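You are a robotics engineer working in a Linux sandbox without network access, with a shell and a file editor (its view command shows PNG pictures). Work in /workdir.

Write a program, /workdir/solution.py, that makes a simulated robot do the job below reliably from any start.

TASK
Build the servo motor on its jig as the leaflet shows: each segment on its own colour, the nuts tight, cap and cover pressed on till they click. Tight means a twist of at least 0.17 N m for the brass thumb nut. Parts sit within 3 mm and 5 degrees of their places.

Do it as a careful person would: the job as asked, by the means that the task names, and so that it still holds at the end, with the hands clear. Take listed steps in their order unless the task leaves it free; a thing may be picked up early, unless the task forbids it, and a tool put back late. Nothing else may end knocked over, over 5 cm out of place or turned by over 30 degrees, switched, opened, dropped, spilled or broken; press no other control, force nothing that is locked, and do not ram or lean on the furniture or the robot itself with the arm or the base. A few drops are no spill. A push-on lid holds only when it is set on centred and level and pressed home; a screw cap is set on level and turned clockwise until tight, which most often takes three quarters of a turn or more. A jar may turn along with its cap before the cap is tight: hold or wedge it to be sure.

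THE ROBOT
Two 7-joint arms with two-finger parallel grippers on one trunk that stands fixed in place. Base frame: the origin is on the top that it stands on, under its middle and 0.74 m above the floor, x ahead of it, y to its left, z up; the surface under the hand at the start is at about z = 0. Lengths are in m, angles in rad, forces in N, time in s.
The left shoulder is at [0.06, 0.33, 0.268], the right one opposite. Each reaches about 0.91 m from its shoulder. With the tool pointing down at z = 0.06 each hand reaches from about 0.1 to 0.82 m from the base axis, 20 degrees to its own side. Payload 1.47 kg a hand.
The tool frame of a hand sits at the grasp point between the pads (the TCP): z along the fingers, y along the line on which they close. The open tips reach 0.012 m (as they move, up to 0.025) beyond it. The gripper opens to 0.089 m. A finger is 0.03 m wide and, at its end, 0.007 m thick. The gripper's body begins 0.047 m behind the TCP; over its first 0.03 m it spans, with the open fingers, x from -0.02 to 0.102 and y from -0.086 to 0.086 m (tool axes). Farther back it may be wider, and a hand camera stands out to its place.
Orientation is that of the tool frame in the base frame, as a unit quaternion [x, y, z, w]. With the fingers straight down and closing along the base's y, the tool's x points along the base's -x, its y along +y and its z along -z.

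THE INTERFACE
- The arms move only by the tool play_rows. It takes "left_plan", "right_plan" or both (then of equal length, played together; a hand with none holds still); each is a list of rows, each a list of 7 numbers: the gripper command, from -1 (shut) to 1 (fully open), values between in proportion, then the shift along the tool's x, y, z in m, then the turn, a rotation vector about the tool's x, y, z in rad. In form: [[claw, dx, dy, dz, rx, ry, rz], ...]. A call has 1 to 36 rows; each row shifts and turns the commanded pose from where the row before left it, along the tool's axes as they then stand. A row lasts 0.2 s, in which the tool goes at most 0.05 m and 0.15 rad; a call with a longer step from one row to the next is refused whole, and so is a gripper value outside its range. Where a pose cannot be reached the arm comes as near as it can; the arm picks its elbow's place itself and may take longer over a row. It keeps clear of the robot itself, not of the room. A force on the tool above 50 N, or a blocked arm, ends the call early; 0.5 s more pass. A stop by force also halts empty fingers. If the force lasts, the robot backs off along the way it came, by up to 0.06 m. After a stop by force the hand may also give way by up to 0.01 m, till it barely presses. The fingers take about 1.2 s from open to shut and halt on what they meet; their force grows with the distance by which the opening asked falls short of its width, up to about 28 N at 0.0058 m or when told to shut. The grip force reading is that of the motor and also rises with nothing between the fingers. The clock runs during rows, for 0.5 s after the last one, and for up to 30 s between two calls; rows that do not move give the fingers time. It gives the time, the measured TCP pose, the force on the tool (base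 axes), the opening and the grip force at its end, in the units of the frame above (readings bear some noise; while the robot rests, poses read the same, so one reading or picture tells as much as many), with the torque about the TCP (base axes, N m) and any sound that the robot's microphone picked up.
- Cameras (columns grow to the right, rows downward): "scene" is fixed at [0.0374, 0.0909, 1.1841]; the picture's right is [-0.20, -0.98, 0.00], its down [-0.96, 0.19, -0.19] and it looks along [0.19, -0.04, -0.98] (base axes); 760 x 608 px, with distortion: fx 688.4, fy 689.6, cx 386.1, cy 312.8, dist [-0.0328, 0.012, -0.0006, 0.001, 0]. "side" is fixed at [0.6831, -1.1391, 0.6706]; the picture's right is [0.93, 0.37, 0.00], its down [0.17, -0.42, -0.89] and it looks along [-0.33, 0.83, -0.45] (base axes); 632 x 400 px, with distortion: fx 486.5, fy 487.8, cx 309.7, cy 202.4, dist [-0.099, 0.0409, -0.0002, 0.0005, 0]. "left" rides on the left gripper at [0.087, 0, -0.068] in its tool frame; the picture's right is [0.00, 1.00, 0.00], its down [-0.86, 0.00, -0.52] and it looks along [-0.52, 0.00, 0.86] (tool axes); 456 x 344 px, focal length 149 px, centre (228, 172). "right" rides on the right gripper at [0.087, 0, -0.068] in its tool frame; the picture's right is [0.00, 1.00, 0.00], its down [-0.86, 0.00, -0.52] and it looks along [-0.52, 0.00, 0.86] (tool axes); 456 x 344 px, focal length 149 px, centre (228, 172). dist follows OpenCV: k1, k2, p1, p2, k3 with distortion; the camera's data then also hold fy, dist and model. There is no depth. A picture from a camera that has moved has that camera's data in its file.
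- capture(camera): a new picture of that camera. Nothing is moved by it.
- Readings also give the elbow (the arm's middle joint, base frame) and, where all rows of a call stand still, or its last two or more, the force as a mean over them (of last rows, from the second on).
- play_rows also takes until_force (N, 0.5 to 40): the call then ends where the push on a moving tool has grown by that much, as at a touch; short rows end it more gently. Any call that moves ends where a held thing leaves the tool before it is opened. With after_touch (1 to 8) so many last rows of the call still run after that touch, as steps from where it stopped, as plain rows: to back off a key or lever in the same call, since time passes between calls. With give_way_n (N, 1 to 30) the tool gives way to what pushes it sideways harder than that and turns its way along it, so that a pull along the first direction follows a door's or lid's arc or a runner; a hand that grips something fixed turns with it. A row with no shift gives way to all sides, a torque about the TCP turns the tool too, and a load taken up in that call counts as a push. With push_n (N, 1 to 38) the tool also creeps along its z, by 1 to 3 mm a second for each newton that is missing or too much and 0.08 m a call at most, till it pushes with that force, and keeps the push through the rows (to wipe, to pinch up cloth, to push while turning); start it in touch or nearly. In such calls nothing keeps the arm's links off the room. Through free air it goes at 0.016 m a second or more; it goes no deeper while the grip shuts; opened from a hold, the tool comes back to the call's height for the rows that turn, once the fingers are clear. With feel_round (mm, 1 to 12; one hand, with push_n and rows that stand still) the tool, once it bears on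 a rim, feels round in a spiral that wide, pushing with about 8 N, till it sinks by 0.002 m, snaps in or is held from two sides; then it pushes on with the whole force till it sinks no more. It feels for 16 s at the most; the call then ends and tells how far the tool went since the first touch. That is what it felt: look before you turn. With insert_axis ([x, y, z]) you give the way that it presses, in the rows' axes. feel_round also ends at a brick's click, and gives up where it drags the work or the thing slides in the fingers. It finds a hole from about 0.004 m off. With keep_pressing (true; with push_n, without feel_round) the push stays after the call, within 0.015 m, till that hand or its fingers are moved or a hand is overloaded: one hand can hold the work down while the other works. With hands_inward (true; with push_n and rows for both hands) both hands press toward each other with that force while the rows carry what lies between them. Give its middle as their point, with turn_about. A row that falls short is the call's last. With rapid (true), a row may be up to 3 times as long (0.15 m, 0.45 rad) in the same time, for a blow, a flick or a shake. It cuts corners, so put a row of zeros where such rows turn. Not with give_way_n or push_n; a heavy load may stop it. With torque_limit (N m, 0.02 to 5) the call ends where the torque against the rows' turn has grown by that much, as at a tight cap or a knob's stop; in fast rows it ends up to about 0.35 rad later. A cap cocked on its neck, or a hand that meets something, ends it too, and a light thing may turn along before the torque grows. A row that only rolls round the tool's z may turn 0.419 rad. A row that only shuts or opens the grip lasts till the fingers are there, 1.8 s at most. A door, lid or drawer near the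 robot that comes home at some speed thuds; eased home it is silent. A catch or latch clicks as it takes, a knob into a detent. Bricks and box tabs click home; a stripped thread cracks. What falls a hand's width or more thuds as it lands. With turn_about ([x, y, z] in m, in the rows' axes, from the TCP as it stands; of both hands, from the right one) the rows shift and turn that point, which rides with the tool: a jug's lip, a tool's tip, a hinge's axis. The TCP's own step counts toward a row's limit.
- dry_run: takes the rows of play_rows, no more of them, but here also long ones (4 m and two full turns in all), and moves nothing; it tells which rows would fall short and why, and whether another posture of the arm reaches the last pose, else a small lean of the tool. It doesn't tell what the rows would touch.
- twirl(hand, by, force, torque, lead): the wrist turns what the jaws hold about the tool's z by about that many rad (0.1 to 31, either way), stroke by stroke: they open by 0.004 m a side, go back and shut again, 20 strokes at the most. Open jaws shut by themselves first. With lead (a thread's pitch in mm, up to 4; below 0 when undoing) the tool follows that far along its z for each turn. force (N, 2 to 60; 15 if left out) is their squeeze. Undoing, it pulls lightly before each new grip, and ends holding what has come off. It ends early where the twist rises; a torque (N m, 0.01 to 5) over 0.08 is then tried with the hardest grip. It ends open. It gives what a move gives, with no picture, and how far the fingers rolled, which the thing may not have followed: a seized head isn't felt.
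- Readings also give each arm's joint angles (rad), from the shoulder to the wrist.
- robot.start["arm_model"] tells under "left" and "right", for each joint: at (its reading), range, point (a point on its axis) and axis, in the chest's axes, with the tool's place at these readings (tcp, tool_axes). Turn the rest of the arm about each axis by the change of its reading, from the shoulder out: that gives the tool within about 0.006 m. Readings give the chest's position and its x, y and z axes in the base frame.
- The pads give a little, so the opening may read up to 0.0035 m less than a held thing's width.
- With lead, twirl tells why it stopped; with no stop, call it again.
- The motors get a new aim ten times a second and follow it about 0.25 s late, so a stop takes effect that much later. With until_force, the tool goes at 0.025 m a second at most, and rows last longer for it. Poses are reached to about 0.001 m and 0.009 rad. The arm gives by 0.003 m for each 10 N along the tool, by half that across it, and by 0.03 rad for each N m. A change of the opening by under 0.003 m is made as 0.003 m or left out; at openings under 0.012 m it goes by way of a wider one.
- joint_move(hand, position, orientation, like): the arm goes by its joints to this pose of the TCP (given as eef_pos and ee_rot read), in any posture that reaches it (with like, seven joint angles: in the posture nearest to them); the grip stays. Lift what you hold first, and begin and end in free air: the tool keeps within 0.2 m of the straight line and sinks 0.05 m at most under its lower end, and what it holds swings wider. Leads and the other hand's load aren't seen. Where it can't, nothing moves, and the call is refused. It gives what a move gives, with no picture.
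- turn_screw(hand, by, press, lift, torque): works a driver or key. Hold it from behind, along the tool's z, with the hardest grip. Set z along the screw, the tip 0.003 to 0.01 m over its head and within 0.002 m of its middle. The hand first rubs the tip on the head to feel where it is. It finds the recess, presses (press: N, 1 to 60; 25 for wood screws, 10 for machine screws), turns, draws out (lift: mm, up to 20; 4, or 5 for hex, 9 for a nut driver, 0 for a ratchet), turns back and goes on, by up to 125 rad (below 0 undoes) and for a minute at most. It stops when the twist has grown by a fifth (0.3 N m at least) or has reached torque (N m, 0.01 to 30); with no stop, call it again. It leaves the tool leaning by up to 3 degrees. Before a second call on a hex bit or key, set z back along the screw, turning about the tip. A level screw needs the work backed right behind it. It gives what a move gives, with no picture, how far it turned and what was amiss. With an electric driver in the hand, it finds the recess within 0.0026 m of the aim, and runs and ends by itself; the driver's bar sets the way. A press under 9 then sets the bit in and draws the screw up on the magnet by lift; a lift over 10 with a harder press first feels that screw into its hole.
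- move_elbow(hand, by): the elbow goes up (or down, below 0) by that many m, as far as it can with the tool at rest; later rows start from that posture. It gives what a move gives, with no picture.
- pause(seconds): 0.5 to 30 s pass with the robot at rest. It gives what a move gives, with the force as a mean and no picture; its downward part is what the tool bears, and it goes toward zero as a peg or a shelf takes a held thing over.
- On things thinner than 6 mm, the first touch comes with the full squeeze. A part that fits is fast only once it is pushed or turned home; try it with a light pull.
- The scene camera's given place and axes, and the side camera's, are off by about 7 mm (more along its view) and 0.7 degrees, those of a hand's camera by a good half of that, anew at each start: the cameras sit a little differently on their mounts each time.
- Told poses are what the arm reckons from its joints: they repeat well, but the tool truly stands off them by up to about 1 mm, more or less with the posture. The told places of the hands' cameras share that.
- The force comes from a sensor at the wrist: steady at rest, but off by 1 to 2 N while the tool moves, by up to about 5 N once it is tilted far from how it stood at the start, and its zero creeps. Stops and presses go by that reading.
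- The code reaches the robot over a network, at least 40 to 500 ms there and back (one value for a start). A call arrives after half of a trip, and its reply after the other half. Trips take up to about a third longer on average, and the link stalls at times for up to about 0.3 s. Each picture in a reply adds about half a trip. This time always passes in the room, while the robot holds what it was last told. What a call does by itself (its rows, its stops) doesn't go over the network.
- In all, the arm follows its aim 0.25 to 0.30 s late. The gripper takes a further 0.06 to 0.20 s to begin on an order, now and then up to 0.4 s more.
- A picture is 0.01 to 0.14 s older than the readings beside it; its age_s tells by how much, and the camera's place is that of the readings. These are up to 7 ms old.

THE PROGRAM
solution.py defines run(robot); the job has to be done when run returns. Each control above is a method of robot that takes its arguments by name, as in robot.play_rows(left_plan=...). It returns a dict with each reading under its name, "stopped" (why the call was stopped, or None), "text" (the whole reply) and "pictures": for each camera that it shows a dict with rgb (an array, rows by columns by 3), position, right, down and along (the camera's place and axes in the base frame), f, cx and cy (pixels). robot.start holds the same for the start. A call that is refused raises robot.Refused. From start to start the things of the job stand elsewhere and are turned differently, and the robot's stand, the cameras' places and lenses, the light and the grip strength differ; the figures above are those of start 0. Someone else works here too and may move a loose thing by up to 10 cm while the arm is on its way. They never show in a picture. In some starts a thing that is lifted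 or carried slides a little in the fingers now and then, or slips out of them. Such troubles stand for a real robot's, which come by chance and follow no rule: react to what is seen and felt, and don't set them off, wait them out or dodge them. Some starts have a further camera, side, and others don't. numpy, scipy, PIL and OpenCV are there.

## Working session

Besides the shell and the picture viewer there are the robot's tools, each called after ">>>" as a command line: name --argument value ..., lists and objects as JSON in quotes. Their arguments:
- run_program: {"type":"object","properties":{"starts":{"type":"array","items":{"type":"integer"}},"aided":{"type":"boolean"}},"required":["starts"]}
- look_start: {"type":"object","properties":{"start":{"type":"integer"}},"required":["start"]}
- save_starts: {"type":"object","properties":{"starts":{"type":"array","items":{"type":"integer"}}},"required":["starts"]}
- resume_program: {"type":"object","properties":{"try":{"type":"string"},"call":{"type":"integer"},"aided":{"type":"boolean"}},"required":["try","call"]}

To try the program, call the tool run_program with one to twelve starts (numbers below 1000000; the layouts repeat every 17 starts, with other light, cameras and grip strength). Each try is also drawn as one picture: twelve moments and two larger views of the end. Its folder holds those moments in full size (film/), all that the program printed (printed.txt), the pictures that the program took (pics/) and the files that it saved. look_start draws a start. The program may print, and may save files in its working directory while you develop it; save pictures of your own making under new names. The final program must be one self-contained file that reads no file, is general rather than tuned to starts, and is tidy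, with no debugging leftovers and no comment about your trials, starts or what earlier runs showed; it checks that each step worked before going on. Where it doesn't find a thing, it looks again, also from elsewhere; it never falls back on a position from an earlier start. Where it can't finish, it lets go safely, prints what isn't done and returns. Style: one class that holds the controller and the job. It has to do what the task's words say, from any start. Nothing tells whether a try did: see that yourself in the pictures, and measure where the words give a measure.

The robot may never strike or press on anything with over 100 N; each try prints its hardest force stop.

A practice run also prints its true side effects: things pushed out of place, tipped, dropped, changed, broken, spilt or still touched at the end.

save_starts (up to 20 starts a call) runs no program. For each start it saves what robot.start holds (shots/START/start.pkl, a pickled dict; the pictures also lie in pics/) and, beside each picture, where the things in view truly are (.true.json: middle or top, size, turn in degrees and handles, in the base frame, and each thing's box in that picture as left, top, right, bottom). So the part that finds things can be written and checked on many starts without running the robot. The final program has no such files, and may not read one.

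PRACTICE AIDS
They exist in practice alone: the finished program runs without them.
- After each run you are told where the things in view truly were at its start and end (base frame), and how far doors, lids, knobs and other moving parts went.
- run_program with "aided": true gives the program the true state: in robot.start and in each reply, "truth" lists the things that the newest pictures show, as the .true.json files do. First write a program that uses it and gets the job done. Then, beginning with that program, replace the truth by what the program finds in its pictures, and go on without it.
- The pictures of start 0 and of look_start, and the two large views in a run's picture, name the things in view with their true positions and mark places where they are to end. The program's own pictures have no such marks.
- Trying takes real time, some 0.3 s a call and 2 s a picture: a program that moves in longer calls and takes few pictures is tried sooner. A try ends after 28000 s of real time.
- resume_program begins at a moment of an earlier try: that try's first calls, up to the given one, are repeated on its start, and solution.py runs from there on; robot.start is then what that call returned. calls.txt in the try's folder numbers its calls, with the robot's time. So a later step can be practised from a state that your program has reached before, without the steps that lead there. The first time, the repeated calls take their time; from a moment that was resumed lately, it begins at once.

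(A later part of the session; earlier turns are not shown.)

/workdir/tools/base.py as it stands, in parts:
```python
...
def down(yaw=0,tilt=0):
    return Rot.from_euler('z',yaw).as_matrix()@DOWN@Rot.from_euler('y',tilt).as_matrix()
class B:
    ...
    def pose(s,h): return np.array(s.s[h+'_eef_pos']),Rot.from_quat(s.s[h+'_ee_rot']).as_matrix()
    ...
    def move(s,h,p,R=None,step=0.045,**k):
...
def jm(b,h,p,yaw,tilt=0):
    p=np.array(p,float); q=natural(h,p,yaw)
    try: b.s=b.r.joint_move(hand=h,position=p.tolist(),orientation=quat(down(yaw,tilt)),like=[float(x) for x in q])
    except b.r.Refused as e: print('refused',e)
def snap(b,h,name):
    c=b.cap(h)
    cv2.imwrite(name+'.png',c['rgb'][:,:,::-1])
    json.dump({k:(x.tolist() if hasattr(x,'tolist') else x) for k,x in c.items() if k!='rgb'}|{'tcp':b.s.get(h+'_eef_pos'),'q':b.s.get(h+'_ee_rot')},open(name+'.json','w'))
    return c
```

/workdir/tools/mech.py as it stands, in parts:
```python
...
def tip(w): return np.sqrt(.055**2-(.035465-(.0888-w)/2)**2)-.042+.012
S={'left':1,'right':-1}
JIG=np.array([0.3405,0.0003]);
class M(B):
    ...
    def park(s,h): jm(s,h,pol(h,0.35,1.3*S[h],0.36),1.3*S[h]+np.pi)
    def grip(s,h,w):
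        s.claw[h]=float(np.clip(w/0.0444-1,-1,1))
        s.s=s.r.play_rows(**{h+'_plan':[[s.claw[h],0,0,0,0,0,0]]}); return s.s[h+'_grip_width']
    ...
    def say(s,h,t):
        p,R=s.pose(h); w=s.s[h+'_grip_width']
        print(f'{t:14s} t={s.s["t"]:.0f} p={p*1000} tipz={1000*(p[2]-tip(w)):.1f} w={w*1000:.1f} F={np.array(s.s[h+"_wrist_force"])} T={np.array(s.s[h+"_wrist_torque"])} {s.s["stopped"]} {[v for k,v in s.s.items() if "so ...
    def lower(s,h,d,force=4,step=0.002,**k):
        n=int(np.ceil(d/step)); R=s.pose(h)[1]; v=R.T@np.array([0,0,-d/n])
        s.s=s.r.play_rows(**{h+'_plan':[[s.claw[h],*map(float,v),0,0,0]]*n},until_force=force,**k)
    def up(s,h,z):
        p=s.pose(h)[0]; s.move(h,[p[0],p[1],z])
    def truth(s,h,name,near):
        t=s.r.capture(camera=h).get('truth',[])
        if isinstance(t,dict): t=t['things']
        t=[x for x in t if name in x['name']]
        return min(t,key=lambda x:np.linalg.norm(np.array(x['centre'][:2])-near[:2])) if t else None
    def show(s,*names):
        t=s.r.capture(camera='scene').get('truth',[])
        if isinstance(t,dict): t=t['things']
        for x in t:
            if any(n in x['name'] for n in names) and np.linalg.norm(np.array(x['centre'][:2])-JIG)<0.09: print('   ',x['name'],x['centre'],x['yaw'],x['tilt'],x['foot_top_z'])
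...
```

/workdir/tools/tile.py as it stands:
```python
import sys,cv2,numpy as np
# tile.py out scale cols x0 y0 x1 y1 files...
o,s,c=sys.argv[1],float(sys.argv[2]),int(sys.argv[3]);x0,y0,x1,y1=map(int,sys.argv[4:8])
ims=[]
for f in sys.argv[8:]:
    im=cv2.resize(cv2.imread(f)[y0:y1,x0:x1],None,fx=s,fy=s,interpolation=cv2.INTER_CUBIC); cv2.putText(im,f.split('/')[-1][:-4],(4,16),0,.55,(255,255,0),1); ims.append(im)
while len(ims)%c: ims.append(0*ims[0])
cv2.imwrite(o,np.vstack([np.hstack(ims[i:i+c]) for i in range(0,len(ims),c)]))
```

View /workdir/v/a.png

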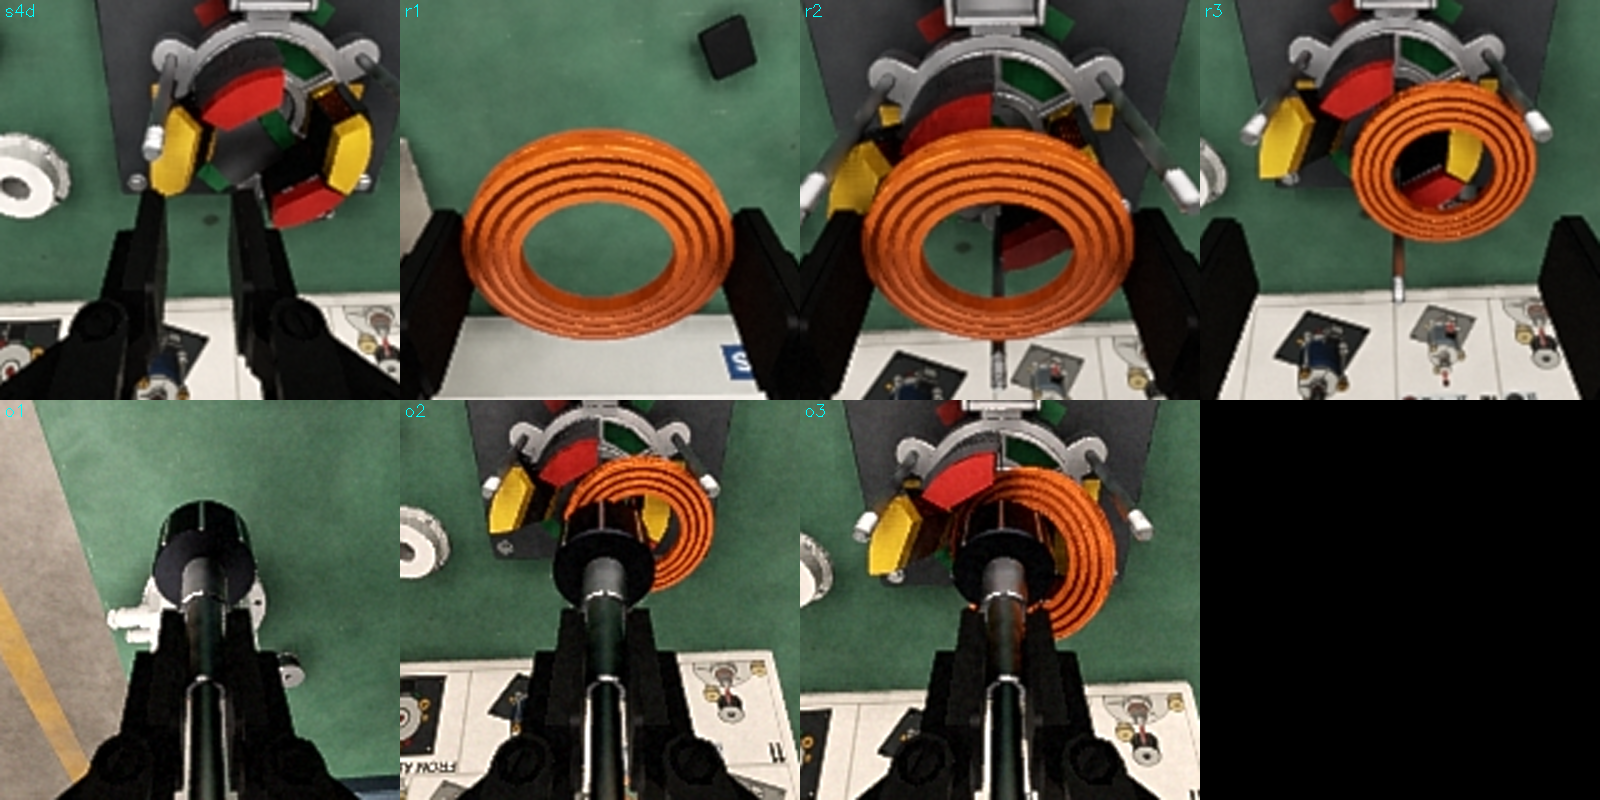

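```bash
cd /workdir
cat >> tools/mech.py <<'E'
    def creep(s,h,p,R,d,n=4):
        """come down the last d to p in n steps, correcting sideways"""
        for i in range(n):
            s.move(h,p+[0,0,d*(n-1-i)/n],R,step=0.03)
    def seat(s,h,p,R,entry,force=4,tag='',probes=((0,0),(1,0),(-1,0),(0,1),(0,-1),(1,1),(-1,-1),(1,-1),(-1,1)),ok=0.0015):
        """p: TCP when seated; entry: height above p at which it may first touch"""
        for o in probes:
            q=p+[o[0]*0.0008,o[1]*0.0008,0]
            s.move(h,q+[0,0,entry+0.008],R,step=0.03); s.creep(h,q+[0,0,entry+0.002],R,0.004)
            e0=(s.pose(h)[0]-q)*1000
            s.lower(h,entry+0.005,force,step=max(0.0015,(entry+0.005)/34))
            e=(s.pose(h)[0]-p)*1000
            print(f'{tag} probe {o} start {e0[:2].round(1)} end {e.round(1)} F={s.s[h+"_wrist_force"]} w={s.s[h+"_grip_width"]} {"stop" if s.s["stopped"] else "free"}')
            if e[2]<ok*1000: return True
        return False
    def take(s,h,p,R,w,slack=0.012,zup=0.22,yaw=None,tilt=0):
        s.grip(h,min(0.0888,w+slack))
        jm(s,h,[p[0],p[1],zup],yaw,tilt)
        s.move(h,p+[0,0,0.03],R); s.creep(h,p,R,0.012,3)
        s.grip(h,0); e=(s.pose(h)[0]-p)*1000; w0=s.s[h+'_grip_width']; s.up(h,zup); print('take',e.round(1),w0,s.s[h+'_grip_width'],s.s[h+'_wrist_force'])
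def grasp(xy,yaw,w,ztip,tilt=0):
    R=down(yaw,tilt); c=np.array([xy[0],xy[1],ztip])
    if tilt: c=c-R[:,0]*0.015*np.sign(-R[2,0])
    return c-R[:,2]*tip(w),R
def u(a): return np.array([np.cos(a),np.sin(a)])
E
cat > solution.py <<'E'
import sys
sys.path.insert(0,'/workdir/tools')
from mech import *
def run(robot):
    b=M(robot)
    b.park('right'); h='left'
    jm(b,h,[0.465,0.078,0.22],0)
    t=b.truth(h,'bearing',np.array([0.465,0.078]))
    b.take(h,*grasp(t['centre'],-1.2,0.032,0.003),0.032,yaw=-1.2)
    jm(b,h,[*JIG,0.2],0)
    b.seat(h,*grasp(JIG,0,0.032,0.034),0.003,tag='bearing')
    b.grip(h,0.04); b.up(h,0.2)
    b.show('bearing')
    for h,name,near,k,sg,tilt in (('left','red',(0.354,0.257),0,-1,0),('left','yellow',(0.329,0.353),1,-1,0),('right','green',(0.209,0.354),2,-1,0),('left','red',(0.291,0.172),3,1,0),('left','yellow',(0.247,0.526),4,1,0),('left','green',(0.44,-0.007),5,-1,0.52)):
        b.park('left' if h=='right' else 'right')
        jm(b,h,[near[0]+.05,near[1]-.05,0.22],np.pi if h=='left' else 0.5)
        t=b.truth(h,name,np.array(near))
        a=np.radians(t['yaw']); A=np.radians(30+60*k)
        w,x,y,z=(0.018,0,0.003,0.030) if not tilt else (0.014,-0.002,0,0.044)
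        c=np.array(t['centre'][:2])+x*u(a)+y*u(a+np.pi/2)
        b.take(h,*grasp(c,a+sg*np.pi/2,w,z,tilt),w,yaw=a+sg*np.pi/2,tilt=tilt,zup=0.19)
        P=JIG+(0.0313+x)*u(A)+y*u(A+np.pi/2)
        p,R=grasp(P,A+sg*np.pi/2,w,z+0.028,tilt)
        jm(b,h,[*p[:2],0.22],A+sg*np.pi/2,tilt)
        b.move(h,p+[0,0,0.06],R);snap(b,h,f's{k}a')
        b.lower(h,0.045,step=0.005); print('pre',b.s['stopped'],b.s[h+'_wrist_force'])
        b.seat(h,p,R,0.006,tag=name); snap(b,h,f's{k}b')
        b.grip(h,w+0.006); b.up(h,0.14); snap(b,h,f's{k}d'); b.up(h,0.22)
    b.show('segment')
E
```

```text
(no output)
```

>>> run_program --starts '[0]' --aided true

```text
start 0: the program ran to its end; ended at 374 s after 334 calls; force stops 0; side effects: none; picture: runs/013_start0/film.png
truly, at the start (base frame, m): motor bearing middle [0.169, 0.106, 0.005], turned 122.0 degrees; motor bearing middle [0.465, 0.078, 0.005], turned -80.0 degrees; yellow stator segment middle [0.329, 0.353, 0.026], turned 98.0 degrees; green stator segment middle [0.44, -0.007, 0.026], turned -22.0 degrees; red stator segment middle [0.354, 0.257, 0.026], turned 170.0 degrees; yellow stator segment middle [0.247, 0.526, 0.026], turned -173.0 degrees; green stator segment middle [0.209, 0.354, 0.026], turned 116.0 degrees; red stator segment middle [0.291, 0.172, 0.026], turned -33.0 degrees; orange bus ring middle [0.452, 0.333, 0.005], turned 64.0 degrees; blue stator housing middle [0.151, -0.071, 0.034], turned -170.0 degrees; servo rotor middle [0.079, -0.17, 0.07], turned -94.0 degrees; front shield middle [0.426, -0.364, 0.014], turned 91.0 degrees; brown lip seal middle [0.292, -0.245, 0.005], turned -33.0 degrees; black shaft spacer middle [0.548, -0.343, 0.005], turned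 97.0 degrees; toothed pulley middle [0.143, -0.433, 0.011], turned 170.0 degrees; brass thumb nut middle [0.248, -0.102, 0.007], turned -54.0 degrees
truly, at the end (base frame, m): motor bearing middle [0.169, 0.106, 0.005], turned 122.0 degrees; motor bearing middle [0.489, 0.091, 0.005], turned -67.0 degrees; yellow stator segment middle [0.34, 0.032, 0.054], turned 90.0 degrees; green stator segment middle [0.367, -0.016, 0.054], turned -29.0 degrees; red stator segment middle [0.368, 0.017, 0.054], turned 31.0 degrees; yellow stator segment middle [0.34, -0.032, 0.054], turned -91.0 degrees; green stator segment middle [0.209, 0.354, 0.026], turned 116.0 degrees; red stator segment middle [0.312, -0.016, 0.054], turned -151.0 degrees; orange bus ring middle [0.452, 0.333, 0.005], turned 64.0 degrees; blue stator housing middle [0.151, -0.071, 0.034], turned -170.0 degrees; servo rotor middle [0.079, -0.17, 0.07], turned -94.0 degrees; front shield middle [0.426, -0.364, 0.014], turned 91.0 degrees; brown lip seal middle [0.292, -0.245, 0.005], turned -33.0 degrees; black shaft spacer middle [0.548, -0.343, 0.005], turned 97.0 degrees; toothed pulley middle [0.143, -0.433, 0.011], turned 170.0 degrees; brass thumb nut middle [0.248, -0.102, 0.007], turned -54.0 degrees
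 [-0.1, 0.4, -1.3]
pre None [0.2, 0.6, -1.2]
yellow probe (0, 0) start [-0.1 -0.2] end [-0.1 -0.3  8.9] F=[-0.1, -2.6, -0.8] w=0.0179 stop
yellow probe (1, 0) start [-0.2  0.1] end [ 0.9 -0.2  9.2] F=[-0.5, 0.5, 0.8] w=0.0179 stop
yellow probe (-1, 0) start [ 0.3 -0.3] end [-0.6 -0.3  9.1] F=[3.0, -0.7, -0.9] w=0.0179 stop
yellow probe (0, 1) start [-0.2  0.1] end [0.  0.7 9.2] F=[0.2, -0.5, 0.8] w=0.0179 stop
yellow probe (0, -1) start [0. 0.] end [-0.2 -1.3  9.2] F=[0.5, 1.3, -0.4] w=0.0179 stop
yellow probe (1, 1) start [-0.2 -0.4] end [0.7 0.6 9.3] F=[-0.8, -2.3, -0.5] w=0.0179 stop
short left [ 0.3427 -0.0318  0.097 ] [0.0012 0.0017 0.0008]
yellow probe (-1, -1) start [0.2 0.4] end [-0.9 -0.8  9.1] F=[3.1, 0.4, -0.6] w=0.0179 stop
yellow probe (1, -1) start [-0.  -0.6] end [ 1.4 -1.5  8.9] F=[-2.6, 0.0, 0.1] w=0.0179 stop
yellow probe (-1, 1) start [0.5 0.1] end [-0.7  1.   9.3] F=[2.6, -2.0, -1.3] w=0.0179 stop
short left [ 0.4384 -0.0057  0.0811] [ 0.0006 -0.003   0.0047]
short left [ 0.4384 -0.0057  0.0771] [ 0.0026 -0.0032  0.0011]
short left [ 0.4384 -0.0057  0.0731] [ 0.0019 -0.0035  0.004 ]
short left [ 0.4345 -0.0077  0.19  ] [-0.0006  0.008  -0.0063]
take [-3.9 -2.   1.5] 0.014 0.014 [-0.7, 0.3, -2.1]
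pre None [-1.2, 0.5, -1.5]
green probe (0, 0) start [ 0.5 -0.1] end [ 0.1 -0.2  6.7] F=[-0.7, 0.1, -0.7] w=0.014 stop
green probe (1, 0) start [-0.6 -0.3] end [ 0.2 -0.4  6.8] F=[-4.3, 0.0, -0.6] w=0.014 stop
short left [ 0.3654 -0.0138  0.1151] [ 0.0018  0.0012 -0.0013]
green probe (-1, 0) start [-0.7 -0.2] end [-1.6 -0.6  6.3] F=[-1.1, -0.1, -1.1] w=0.014 stop
green probe (0, 1) start [ 0.1 -0.1] end [ 0.3 -0.2  6.6] F=[-0.7, -0.1, -0.7] w=0.014 stop
green probe (0, -1) start [-1.1 -0.5] end [-0.9 -1.9  6.6] F=[-0.8, 0.0, -0.8] w=0.014 stop
green probe (1, 1) start [-0.1  0.5] end [0.4 0.2 6.7] F=[-0.7, -0.2, -0.7] w=0.014 stop
green probe (-1, -1) start [-0.4 -0.3] end [-0.8 -1.3  6.6] F=[-1.2, -0.2, -1.0] w=0.014 stop
green probe (1, -1) start [-0.5 -0.4] end [ 0.2 -0.7  6.6] F=[-1.5, 0.9, -0.9] w=0.014 stop
green probe (-1, 1) start [-0.5 -0.6] end [-1.6 -0.5  6.3] F=[-0.4, -0.3, -0.9] w=0.014 stop
    yellow stator segment [0.34, 0.032, 0.054] 90.0 0 [0.028, 0.079]
    green stator segment [0.367, -0.016, 0.054] -29.0 0 [0.028, 0.079]
    red stator segment [0.368, 0.017, 0.054] 31.0 0 [0.028, 0.079]
    yellow stator segment [0.34, -0.032, 0.054] -91.0 0 [0.028, 0.079]
    red stator segment [0.312, -0.016, 0.054] -151.0 0 [0.028, 0.079]
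```

```bash
cd /workdir && cd runs/013_start0 && head -c 1500 printed.txt;  tail -1 calls.txt | cut -c1-200; python ../../tools/tile.py ../../v/a.png 2.5 4 148 110 308 270 s1b.png s3b.png s4b.png s4d.png s5a.png s5b.png s5d.png
```

```text
STOPPED stopped in row 5 (left hand): the held thing left the tool; the commanded pose is now the measured one
take [-0.2  1.1 -0.4] 0.032 0.0 [-0.8, 0.3, -0.3]
bearing probe (0, 0) start [ 0.1 -0.2] end [ 0.2 -0.5 -1.1] F=[0.0, 0.1, 0.3] w=0.0 stop
take [-0.7  0.7 -0.6] 0.0179 0.0179 [0.2, -0.1, -1.2]
pre None [-0.1, 0.3, -1.2]
red probe (0, 0) start [-0.3 -0.1] end [-0.1 -0.7 -0.5] F=[0.3, 1.0, 0.8] w=0.0179 stop
take [ 0.6  0.7 -0.4] 0.0179 0.0179 [0.3, 0.6, -1.2]
short left [0.3375 0.0316 0.143 ] [ 0.0002 -0.0027  0.0014]
pre None [-0.2, 0.3, -0.9]
yellow probe (0, 0) start [-0.1 -0.7] end [ 0.1 -0.6  4.6] F=[-1.0, 0.8, 0.1] w=0.0179 stop
yellow probe (1, 0) start [ 0.2 -0.3] end [ 0.6 -0.1  8.7] F=[-1.0, 0.5, -0.3] w=0.0179 stop
yellow probe (-1, 0) start [0.4 0.1] end [-1.1  0.2  3.7] F=[0.0, 0.7, 0.6] w=0.0179 stop
yellow probe (0, 1) start [0.  0.4] end [-0.3  1.2  3.8] F=[0.7, -0.4, 0.5] w=0.0179 stop
yellow probe (0, -1) start [-0.1 -0. ] end [-0.1 -0.8  7.9] F=[-0.2, 1.1, -1.0] w=0.0179 stop
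yellow probe (1, 1) start [-0.7  0.2] end [-0.1  0.9  3.5] F=[0.2, -0.3, 0.6] w=0.0179 stop
yellow probe (-1, -1) start [ 0.1 -0. ] end [-0.6 -0.3  3.4] F=[0.2, 1.0, 0.5] w=0.0179 stop
yellow probe (1, -1) start [-0.4  0.4] end [ 0.2 -0.6  3.7] F=[0.0, 1.0, 0.5] w=0.0179 stop
yellow probe (-1, 1) start [ 0.  -0.5] end [0.  0.2 3.3] F=[0.2, 0.9, 0.6] w=0.0179 stop
refused it found no way there; nothing moved
refused it found no way there; nothing moved
short right [0.2063 0.3527332 374.0 s capture
```

View /workdir/v/a.png

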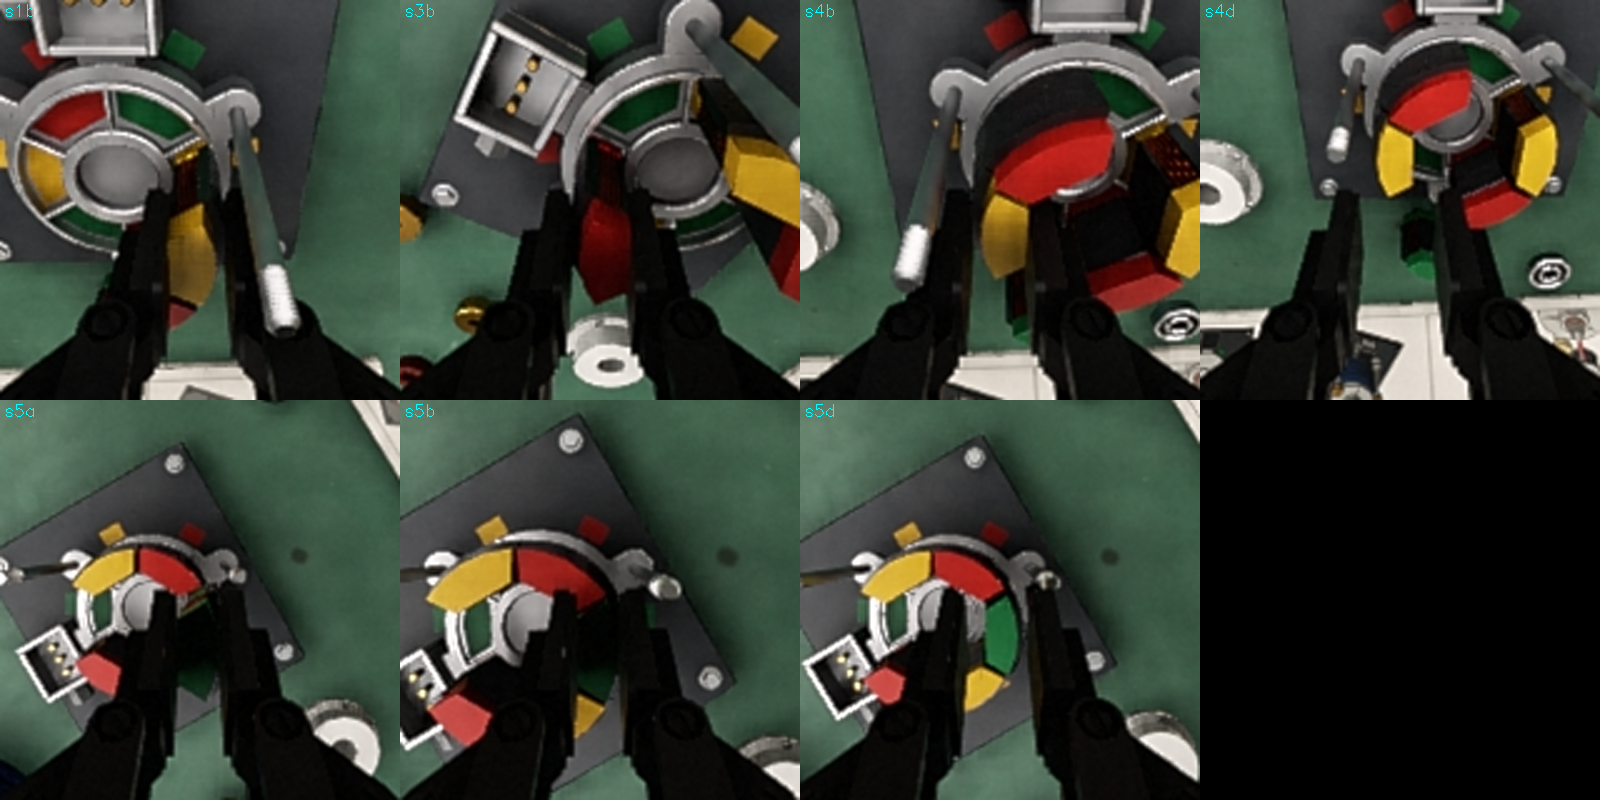

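```bash
cd /workdir && cd runs/013_start0 && tail -c +1480 printed.txt | head -c 1500; python ../../tools/tile.py ../../v/a.png 3 2 100 100 356 344 ../006_start0/g1.png ../006_start0/g2.png ../006_start0/g3.png ../006_start0/g4.png; grep -n "g[1-5]" ../006_start0/solution.py
```

```text
 right [0.2063 0.3527 0.085 ] [-0.0347 -0.6684  0.1796]
short right [0.2063 0.3527 0.063 ] [-0.0132 -0.2186  0.0666]
short right [0.2063 0.3527 0.059 ] [-0.0125 -0.219   0.0705]
short right [0.2063 0.3527 0.055 ] [-0.0125 -0.219   0.0745]
take [ -12.5 -219.    74.6] 0.0 0.0 [-0.2, 0.5, -0.3]
pre None [0.5, 0.3, -0.3]
green probe (0, 0) start [-0.2  0.6] end [-0.5  0.1 -3.3] F=[0.2, 0.5, -0.2] w=0.0 free
take [-0.1 -0.  -0.4] 0.0179 0.0179 [0.3, 0.7, -1.5]
pre None [0.3, 0.7, -1.2]
red probe (0, 0) start [-0.2  0. ] end [0.1 0.1 5.4] F=[-0.1, 0.8, -0.1] w=0.0179 stop
red probe (1, 0) start [-0.1  0. ] end [0.1 0.  5.5] F=[0.4, 0.7, 0.6] w=0.0179 stop
red probe (-1, 0) start [-0.6  1.1] end [-0.9  0.  -0.6] F=[-0.1, 0.5, 0.4] w=0.0179 stop
take [-0.1 -0.3  0. ] 0.0179 0.0179 [-0.1, 0.4, -1.3]
pre None [0.2, 0.6, -1.2]
yellow probe (0, 0) start [-0.1 -0.2] end [-0.1 -0.3  8.9] F=[-0.1, -2.6, -0.8] w=0.0179 stop
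yellow probe (1, 0) start [-0.2  0.1] end [ 0.9 -0.2  9.2] F=[-0.5, 0.5, 0.8] w=0.0179 stop
yellow probe (-1, 0) start [ 0.3 -0.3] end [-0.6 -0.3  9.1] F=[3.0, -0.7, -0.9] w=0.0179 stop
yellow probe (0, 1) start [-0.2  0.1] end [0.  0.7 9.2] F=[0.2, -0.5, 0.8] w=0.0179 stop
yellow probe (0, -1) start [0. 0.] end [-0.2 -1.3  9.2] F=[0.5, 1.3, -0.4] w=0.0179 stop
yellow probe (1, 1) start [-0.2 -0.4] end [0.7 0.6 9.3] F=[-0.8, -2.3, -0.5] w=0.0179 stop
short left [ 0.3427 -0.0318  0.097 ] [0.0012 0.0017 0.0008]
yellow probe (-1, -1) start [0.2 0.4] end [-0.9 -0.8  9.1] F=[329:    view('left','g1',(0.4,0.08,0.31),-1.57,-1.0)
30:    jm(b,h,[0.4,-0.12,0.25],np.pi); snap(b,'left','g2')
31:    jm(b,h,[0.4,-0.12,0.25],-np.pi/2); snap(b,'left','g3')
32:    b.claw[h]=-0.5; b.s=robot.play_rows(right_plan=[[-0.5,0,0,0,0,0,0]]); print(b.s['right_grip_width']); snap(b,'left','g4'); snap(b,'right','g5')
```

View /workdir/v/a.png

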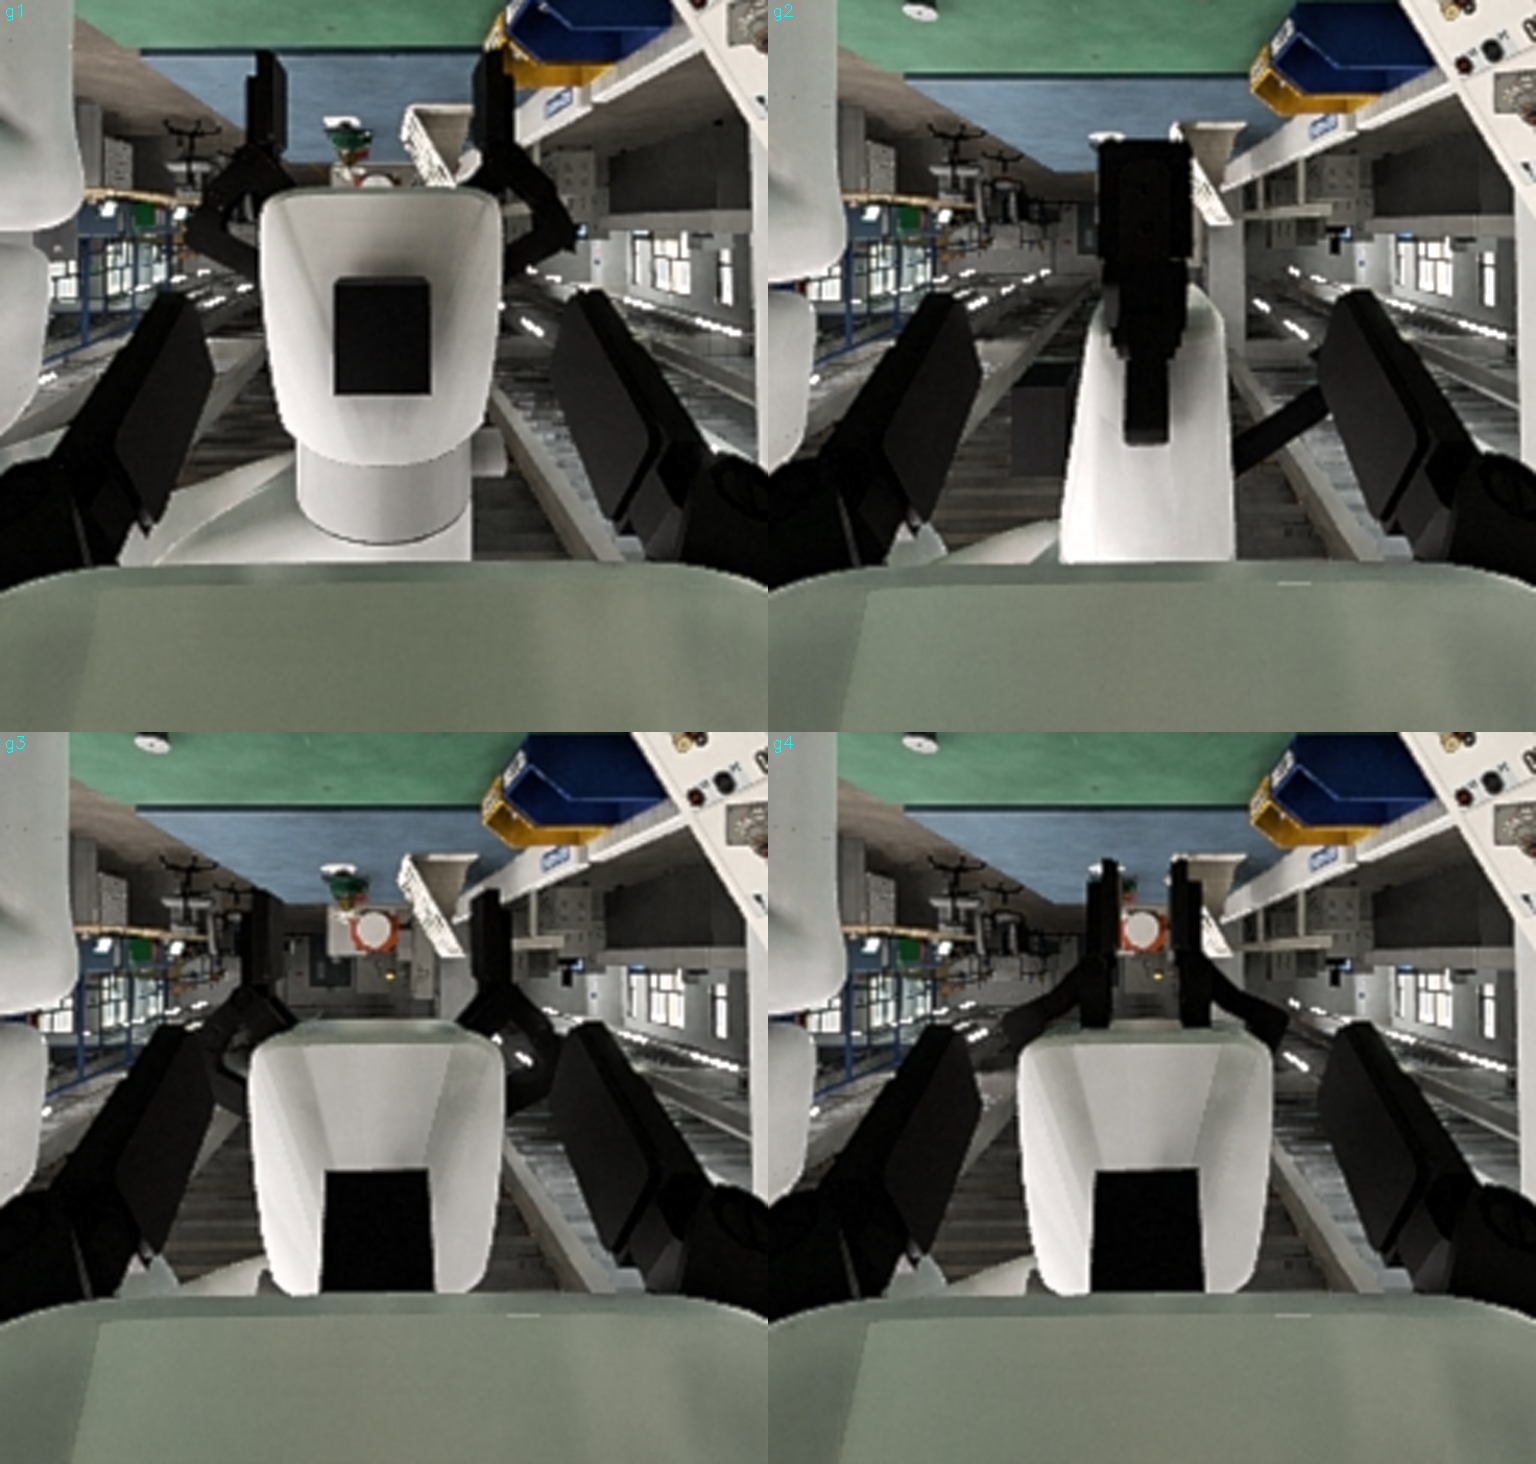

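```bash
cd /workdir && sed -i 's/JIG=np.array(\[0.3405,0.0003\])/JIG=np.array([0.3401,0.0001])/' tools/mech.py
cat > solution.py <<'E'
import sys
sys.path.insert(0,'/workdir/tools')
from mech import *
def run(robot):
    b=M(robot)
    b.park('right'); h='left'
    near=np.array([0.465,0.078])
    for i in range(3):
        jm(b,h,[*near,0.22],0)
        t=b.truth(h,'bearing',near)
        b.take(h,*grasp(t['centre'],-1.2,0.032,0.003),0.032,yaw=-1.2,zup=0.16)
        jm(b,h,[*JIG,0.17],0)
        if b.s[h+'_grip_width']>0.01: break
    b.seat(h,*grasp(JIG,0,0.032,0.034),0.003,tag='bearing')
    b.grip(h,0.04); b.up(h,0.2)
    b.show('bearing')
    for h,name,near,k,sg,tilt in (('left','red',(0.354,0.257),0,-1,0),('left','yellow',(0.329,0.353),1,-1,0),('left','green',(0.44,-0.007),2,1,0),('left','red',(0.291,0.172),3,1,0),('left','yellow',(0.247,0.526),4,1,0),('left','green',(0.209,0.354),5,1,-0.52)):
        jm(b,h,[near[0]+.05,near[1]-.05,0.22],np.pi if h=='left' else 0.5)
        t=b.truth(h,name,np.array(near))
        a=np.radians(t['yaw']); A=np.radians(30+60*k)
        w,x,y,z=(0.018,0,0.005,0.030) if not tilt else (0.014,-0.002,0,0.044)
        if k==2: w,x,y,z=0.014,-0.002,0.003,0.044
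        c=np.array(t['centre'][:2])+x*u(a)+y*u(a+np.pi/2)
        b.take(h,*grasp(c,a+sg*np.pi/2,w,z,tilt),w,yaw=a+sg*np.pi/2,tilt=tilt,zup=0.19)
        P=JIG+(0.032+x)*u(A)+y*u(A+np.pi/2)
        p,R=grasp(P,A+sg*np.pi/2,w,z+0.028,tilt)
        jm(b,h,[*p[:2],0.22],A+sg*np.pi/2,tilt)
        b.move(h,p+[0,0,0.06],R);snap(b,h,f's{k}a')
        b.lower(h,0.045,step=0.005)
        b.seat(h,p,R,0.006,tag=name,probes=((0,0),(1,0),(-1,0),(0,1),(0,-1))); snap(b,h,f's{k}b')
        b.grip(h,w+0.006); b.up(h,0.14); snap(b,h,f's{k}d'); b.up(h,0.22)
    b.show('segment')
    jm(b,h,[0.452,0.333,0.22],0)
    t=b.truth(h,'ring',np.array([0.452,0.333]))
    b.take(h,*grasp(t['centre'],0,0.080,0.002),0.08,yaw=0)
    jm(b,h,[*JIG,0.2],0)
    b.seat(h,*grasp(JIG,0,0.08,0.081),0.003,tag='ring',probes=((0,0),(1,0),(-1,0),(0,1),(0,-1)))
    b.grip(h,0.0888); b.up(h,0.15); snap(b,h,'r3'); b.up(h,0.25)
    b.show('ring')
    b.park('left')
E
```

```text
(no output)
```

>>> run_program --starts '[0]' --aided true

```text
start 0: the program ran to its end; ended at 297 s after 231 calls; force stops 0; side effects: none; picture: runs/014_start0/film.png
truly, at the start (base frame, m): motor bearing middle [0.169, 0.106, 0.005], turned 122.0 degrees; motor bearing middle [0.465, 0.078, 0.005], turned -80.0 degrees; yellow stator segment middle [0.329, 0.353, 0.026], turned 98.0 degrees; green stator segment middle [0.44, -0.007, 0.026], turned -22.0 degrees; red stator segment middle [0.354, 0.257, 0.026], turned 170.0 degrees; yellow stator segment middle [0.247, 0.526, 0.026], turned -173.0 degrees; green stator segment middle [0.209, 0.354, 0.026], turned 116.0 degrees; red stator segment middle [0.291, 0.172, 0.026], turned -33.0 degrees; orange bus ring middle [0.452, 0.333, 0.005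], turned 64.0 degrees; blue stator housing middle [0.151, -0.071, 0.034], turned -170.0 degrees; servo rotor middle [0.079, -0.17, 0.07], turned -94.0 degrees; front shield middle [0.426, -0.364, 0.014], turned 91.0 degrees; brown lip seal middle [0.292, -0.245, 0.005], turned -33.0 degrees; black shaft spacer middle [0.548, -0.343, 0.005], turned 97.0 degrees; toothed pulley middle [0.143, -0.433, 0.011], turned 170.0 degrees; brass thumb nut middle [0.248, -0.102, 0.007], turned -54.0 degrees
truly, at the end (base frame, m): motor bearing middle [0.169, 0.106, 0.005], turned 122.0 degrees; motor bearing middle [0.34, 0.0, 0.033], turned -10.0 degrees; yellow stator segment middle [0.341, 0.04, 0.054], turned 90.0 degrees; green stator segment middle [0.313, 0.016, 0.054], turned 150.0 degrees; red stator segment middle [0.375, 0.021, 0.054], turned 30.0 degrees; yellow stator segment middle [0.34, -0.041, 0.054], turned -90.0 degrees; green stator segment middle [0.367, -0.016, 0.054], turned -29.0 degrees; red stator segment middle [0.313, -0.016, 0.054], turned -150.0 degrees; orange bus ring middle [0.541, 0.175, 0.038], turned -112.0 degrees; blue stator housing middle [0.151, -0.071, 0.034], turned -170.0 degrees; servo rotor middle [0.079, -0.17, 0.07], turned -94.0 degrees; front shield middle [0.426, -0.364, 0.014], turned 91.0 degrees; brown lip seal middle [0.292, -0.245, 0.005], turned -33.0 degrees; black shaft spacer middle [0.548, -0.343, 0.005], turned 97.0 degrees; toothed pulley middle [0.143, -0.433, 0.011], turned 170.0 degrees; brass thumb nut middle [0.248, -0.102, 0.007], turned -54.0 degrees
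2.2] F=[0.0, 0.5, 0.3] w=0.0179 stop
yellow probe (1, 0) start [-0.1 -0.2] end [ 1.  -0.2  2.4] F=[-0.2, 0.6, 0.4] w=0.0179 stop
yellow probe (-1, 0) start [-0.2 -0.6] end [-1.  -0.3  2. ] F=[-0.3, 0.4, 0.5] w=0.0179 stop
yellow probe (0, 1) start [0.  0.1] end [0.1 0.8 8.2] F=[-0.1, 0.5, 0.6] w=0.0179 stop
yellow probe (0, -1) start [-1.2 -0.9] end [-0.2 -1.2  1.9] F=[0.2, 0.9, 0.2] w=0.0179 stop
take [ 0.   0.6 -0.3] 0.014 0.014 [0.4, 0.7, -1.1]
green probe (0, 0) start [0.3 0.3] end [-0.3 -0.1 -0.3] F=[-0.4, 0.5, 0.3] w=0.014 stop
take [-0.1  0.3 -0.5] 0.0179 0.0179 [0.6, 0.8, -1.3]
red probe (0, 0) start [0.6 0.4] end [ 0.8  0.  -0.6] F=[-0.1, 0.8, 0.2] w=0.0179 stop
take [ 0.1 -0.2  0.1] 0.0179 0.0179 [0.3, 0.4, -1.4]
yellow probe (0, 0) start [-0.1  0.2] end [ 1.  -0.4  0.3] F=[0.0, 0.7, -0.1] w=0.0179 stop
take [ 0.5  0.3 -0. ] 0.014 0.014 [1.4, 0.4, -0.8]
green probe (0, 0) start [0.1 0.3] end [ 0.1 -0.3  4.9] F=[-0.9, -0.2, -0.8] w=0.014 stop
green probe (1, 0) start [-0.2 -0.4] end [ 0.4 -0.4 -0.2] F=[-4.3, -0.3, -1.4] w=0.014 stop
short left [ 0.3676 -0.0151  0.14  ] [0.0017 0.0021 0.    ]
    yellow stator segment [0.34, 0.032, 0.054] 89.0 0 [0.028, 0.079]
    green stator segment [0.313, 0.016, 0.054] 150.0 0 [0.028, 0.079]
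    red stator segment [0.368, 0.017, 0.054] 31.0 0 [0.028, 0.079]
    yellow stator segment [0.341, -0.032, 0.054] -90.0 0 [0.028, 0.079]
    green stator segment [0.368, -0.016, 0.054] -30.0 0 [0.028, 0.079]
    red stator segment [0.313, -0.016, 0.054] -150.0 0 [0.028, 0.079]
take [0.2 0.4 0.3] 0.08 0.08 [0.2, 0.5, -0.7]
short left [0.3401 0.0001 0.1074] [0.0061 0.0067 0.0044]
short left [0.3401 0.0001 0.1044] [0.0061 0.0069 0.0077]
short left [0.3401 0.0001 0.1034] [0.0061 0.0069 0.0088]
short left [0.3401 0.0001 0.1024] [0.0061 0.0069 0.0097]
short left [0.3401 0.0001 0.1014] [0.0061 0.0069 0.0107]
ring probe (0, 0) start [6.1 6.9] end [6.1 7.5 7.9] F=[0.3, 0.5, -0.3] w=0.0 free
short left [0.3409 0.0001 0.1074] [ 0.0052  0.0069 -0.0026]
short left [0.3409 0.0001 0.1044] [0.005  0.0067 0.0004]
short left [0.3409 0.0001 0.1034] [0.005  0.0068 0.0014]
short left [0.3409 0.0001 0.1024] [0.005  0.0068 0.0024]
short left [0.3409 0.0001 0.1014] [0.005  0.0068 0.0034]
ring probe (1, 0) start [5.  6.8] end [5.5 6.2 0.6] F=[0.1, 0.8, -0.2] w=0.0 free
short left [0.3456 0.0066 0.15  ] [ 0.0001  0.0004 -0.043 ]
short left [0.3457 0.007  0.25  ] [ 0.      0.0001 -0.1432]
    motor bearing [0.34, 0.0, 0.033] -10.0 0 [0.028, 0.038]
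```

```bash
cd /workdir && cd runs/014_start0 && head -c 1800 printed.txt;  tail -1 calls.txt | cut -c1-200; python ../../tools/tile.py ../../v/a.png 2.5 4 148 110 308 270 s5a.png s5b.png s5d.png r3.png
```

```text
take [ 0.3 -0.4  0.5] 0.032 0.032 [0.2, 0.1, -0.3]
bearing probe (0, 0) start [-0.3  0.1] end [ 0.4 -0.5  0.4] F=[-0.3, 0.6, 0.0] w=0.032 stop
    motor bearing [0.34, 0.0, 0.033] -10.0 0 [0.028, 0.038]
take [ 0.4  0.4 -0.2] 0.0179 0.0179 [-0.2, 0.7, -1.1]
red probe (0, 0) start [-0.3  0.5] end [-0.   0.1  0. ] F=[-0.2, 0.3, 0.0] w=0.0179 stop
take [-0.  -0.3 -0.5] 0.0179 0.0179 [-0.2, 0.4, -0.8]
yellow probe (0, 0) start [-0.4 -0. ] end [-0.2 -0.   2.2] F=[0.0, 0.5, 0.3] w=0.0179 stop
yellow probe (1, 0) start [-0.1 -0.2] end [ 1.  -0.2  2.4] F=[-0.2, 0.6, 0.4] w=0.0179 stop
yellow probe (-1, 0) start [-0.2 -0.6] end [-1.  -0.3  2. ] F=[-0.3, 0.4, 0.5] w=0.0179 stop
yellow probe (0, 1) start [0.  0.1] end [0.1 0.8 8.2] F=[-0.1, 0.5, 0.6] w=0.0179 stop
yellow probe (0, -1) start [-1.2 -0.9] end [-0.2 -1.2  1.9] F=[0.2, 0.9, 0.2] w=0.0179 stop
take [ 0.   0.6 -0.3] 0.014 0.014 [0.4, 0.7, -1.1]
green probe (0, 0) start [0.3 0.3] end [-0.3 -0.1 -0.3] F=[-0.4, 0.5, 0.3] w=0.014 stop
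take [-0.1  0.3 -0.5] 0.0179 0.0179 [0.6, 0.8, -1.3]
red probe (0, 0) start [0.6 0.4] end [ 0.8  0.  -0.6] F=[-0.1, 0.8, 0.2] w=0.0179 stop
take [ 0.1 -0.2  0.1] 0.0179 0.0179 [0.3, 0.4, -1.4]
yellow probe (0, 0) start [-0.1  0.2] end [ 1.  -0.4  0.3] F=[0.0, 0.7, -0.1] w=0.0179 stop
take [ 0.5  0.3 -0. ] 0.014 0.014 [1.4, 0.4, -0.8]
green probe (0, 0) start [0.1 0.3] end [ 0.1 -0.3  4.9] F=[-0.9, -0.2, -0.8] w=0.014 stop
green probe (1, 0) start [-0.2 -0.4] end [ 0.4 -0.4 -0.2] F=[-4.3, -0.3, -1.4] w=0.014 stop
short left [ 0.3676 -0.0151  0.14  ] [0.0017 0.0021 0.    ]
    yellow stator segment [0.34, 0.032, 0.054] 89.0 0 [0.028, 0.079]
    green stator segment [0.313, 0.016, 0.054] 150.0 0 [0.028, 0.079]
    red stator segment [0.368, 0.017, 0.054] 31.0 0 [0.028, 0.079]
    yellow stator segm231 296.8 s joint_move
```

View /workdir/v/a.png

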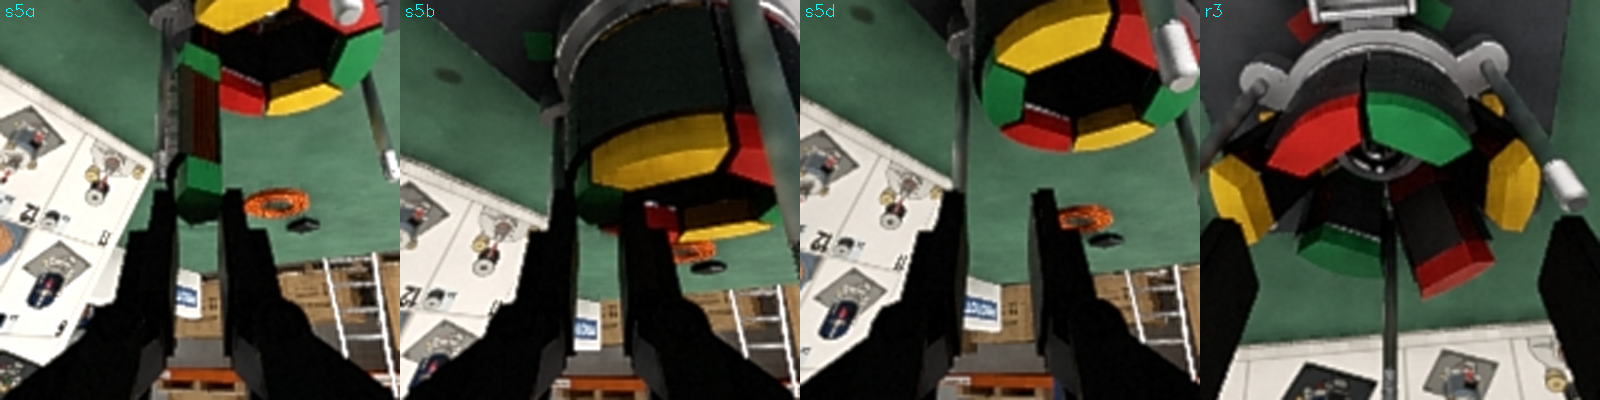

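```bash
cd /workdir
sed -n 185,231p runs/014_start0/calls.txt | tr '\n' ';'
```

```text
185 238.9 s play_rows;186 239.7 s play_rows;187 240.5 s play_rows;188 241.3 s play_rows;189 242.1 s play_rows;190 243.7 s play_rows;191 244.5 s play_rows;192 245.3 s play_rows;193 246.1 s play_rows;194 246.8 s play_rows;195 247.7 s play_rows;196 250.2 s play_rows;197 250.2 s capture;198 251.5 s play_rows;199 252.3 s play_rows;200 252.4 s capture;201 253.4 s play_rows;202 253.5 s capture;203 258.7 s joint_move;204 258.8 s capture;205 260.6 s play_rows;206 261.4 s joint_move;207 263.5 s play_rows;208 264.3 s play_rows;209 265.1 s play_rows;210 265.9 s play_rows;211 267.6 s play_rows;212 269.4 s play_rows;213 272.9 s joint_move;214 278.1 s play_rows;215 278.9 s play_rows;216 279.6 s play_rows;217 280.4 s play_rows;218 281.2 s play_rows;219 283.0 s play_rows;220 284.0 s play_rows;221 284.8 s play_rows;222 285.6 s play_rows;223 286.4 s play_rows;224 287.1 s play_rows;225 288.9 s play_rows;226 290.9 s play_rows;227 291.7 s play_rows;228 291.7 s capture;229 292.6 s play_rows;230 292.6 s capture;231 296.8 s joint_move;
```

```bash
cd /workdir && cat >> tools/mech.py <<'E'
def held(b,h):
    if b.s[h+'_grip_width']<0.002: print('LOST',b.s['stopped']); raise SystemExit
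P5=((0,0),(1,0),(-1,0),(0,1),(0,-1))
E
cat > solution.py <<'E'
import sys
sys.path.insert(0,'/workdir/tools')
from mech import *
def run(robot):
    b=M(robot); h='left'
    jm(b,h,[0.452,0.333,0.2],0)
    t=b.truth(h,'ring',np.array([0.452,0.333]))
    b.take(h,*grasp(t['centre'],0,0.080,0.002),0.08,yaw=0,zup=0.16)
    jm(b,h,[*JIG,0.16],0); held(b,h)
    b.seat(h,*grasp(JIG,0,0.08,0.081),0.003,tag='ring',probes=P5)
    b.grip(h,0.0888); b.up(h,0.15); snap(b,h,'r3'); b.up(h,0.25)
    b.show('ring')
    b.park('left'); h='right'
    jm(b,h,[0.15,-0.15,0.28],-2)
    t=b.truth(h,'rotor',np.array([0.079,-0.17]))
    b.take(h,*grasp(t['centre'],-1.7,0.012,0.078),0.012,yaw=-1.7,zup=0.25)
    b.move(h,[0.2,-0.15,0.25]);
    jm(b,h,[*JIG,0.25],0); held(b,h)
    p,R=grasp(JIG,0,0.012,0.078+0.028)
    b.move(h,p+[0,0,0.075],R); b.creep(h,p+[0,0,0.065],R,0.006); snap(b,h,'o2')
    for i in range(4):
        b.lower(h,0.017,step=0.002); b.say(h,'down'); 
        if b.s['stopped']: break
    snap(b,h,'o3')
    b.show('rotor','ring','segment')
E
```

```text
(no output)
```

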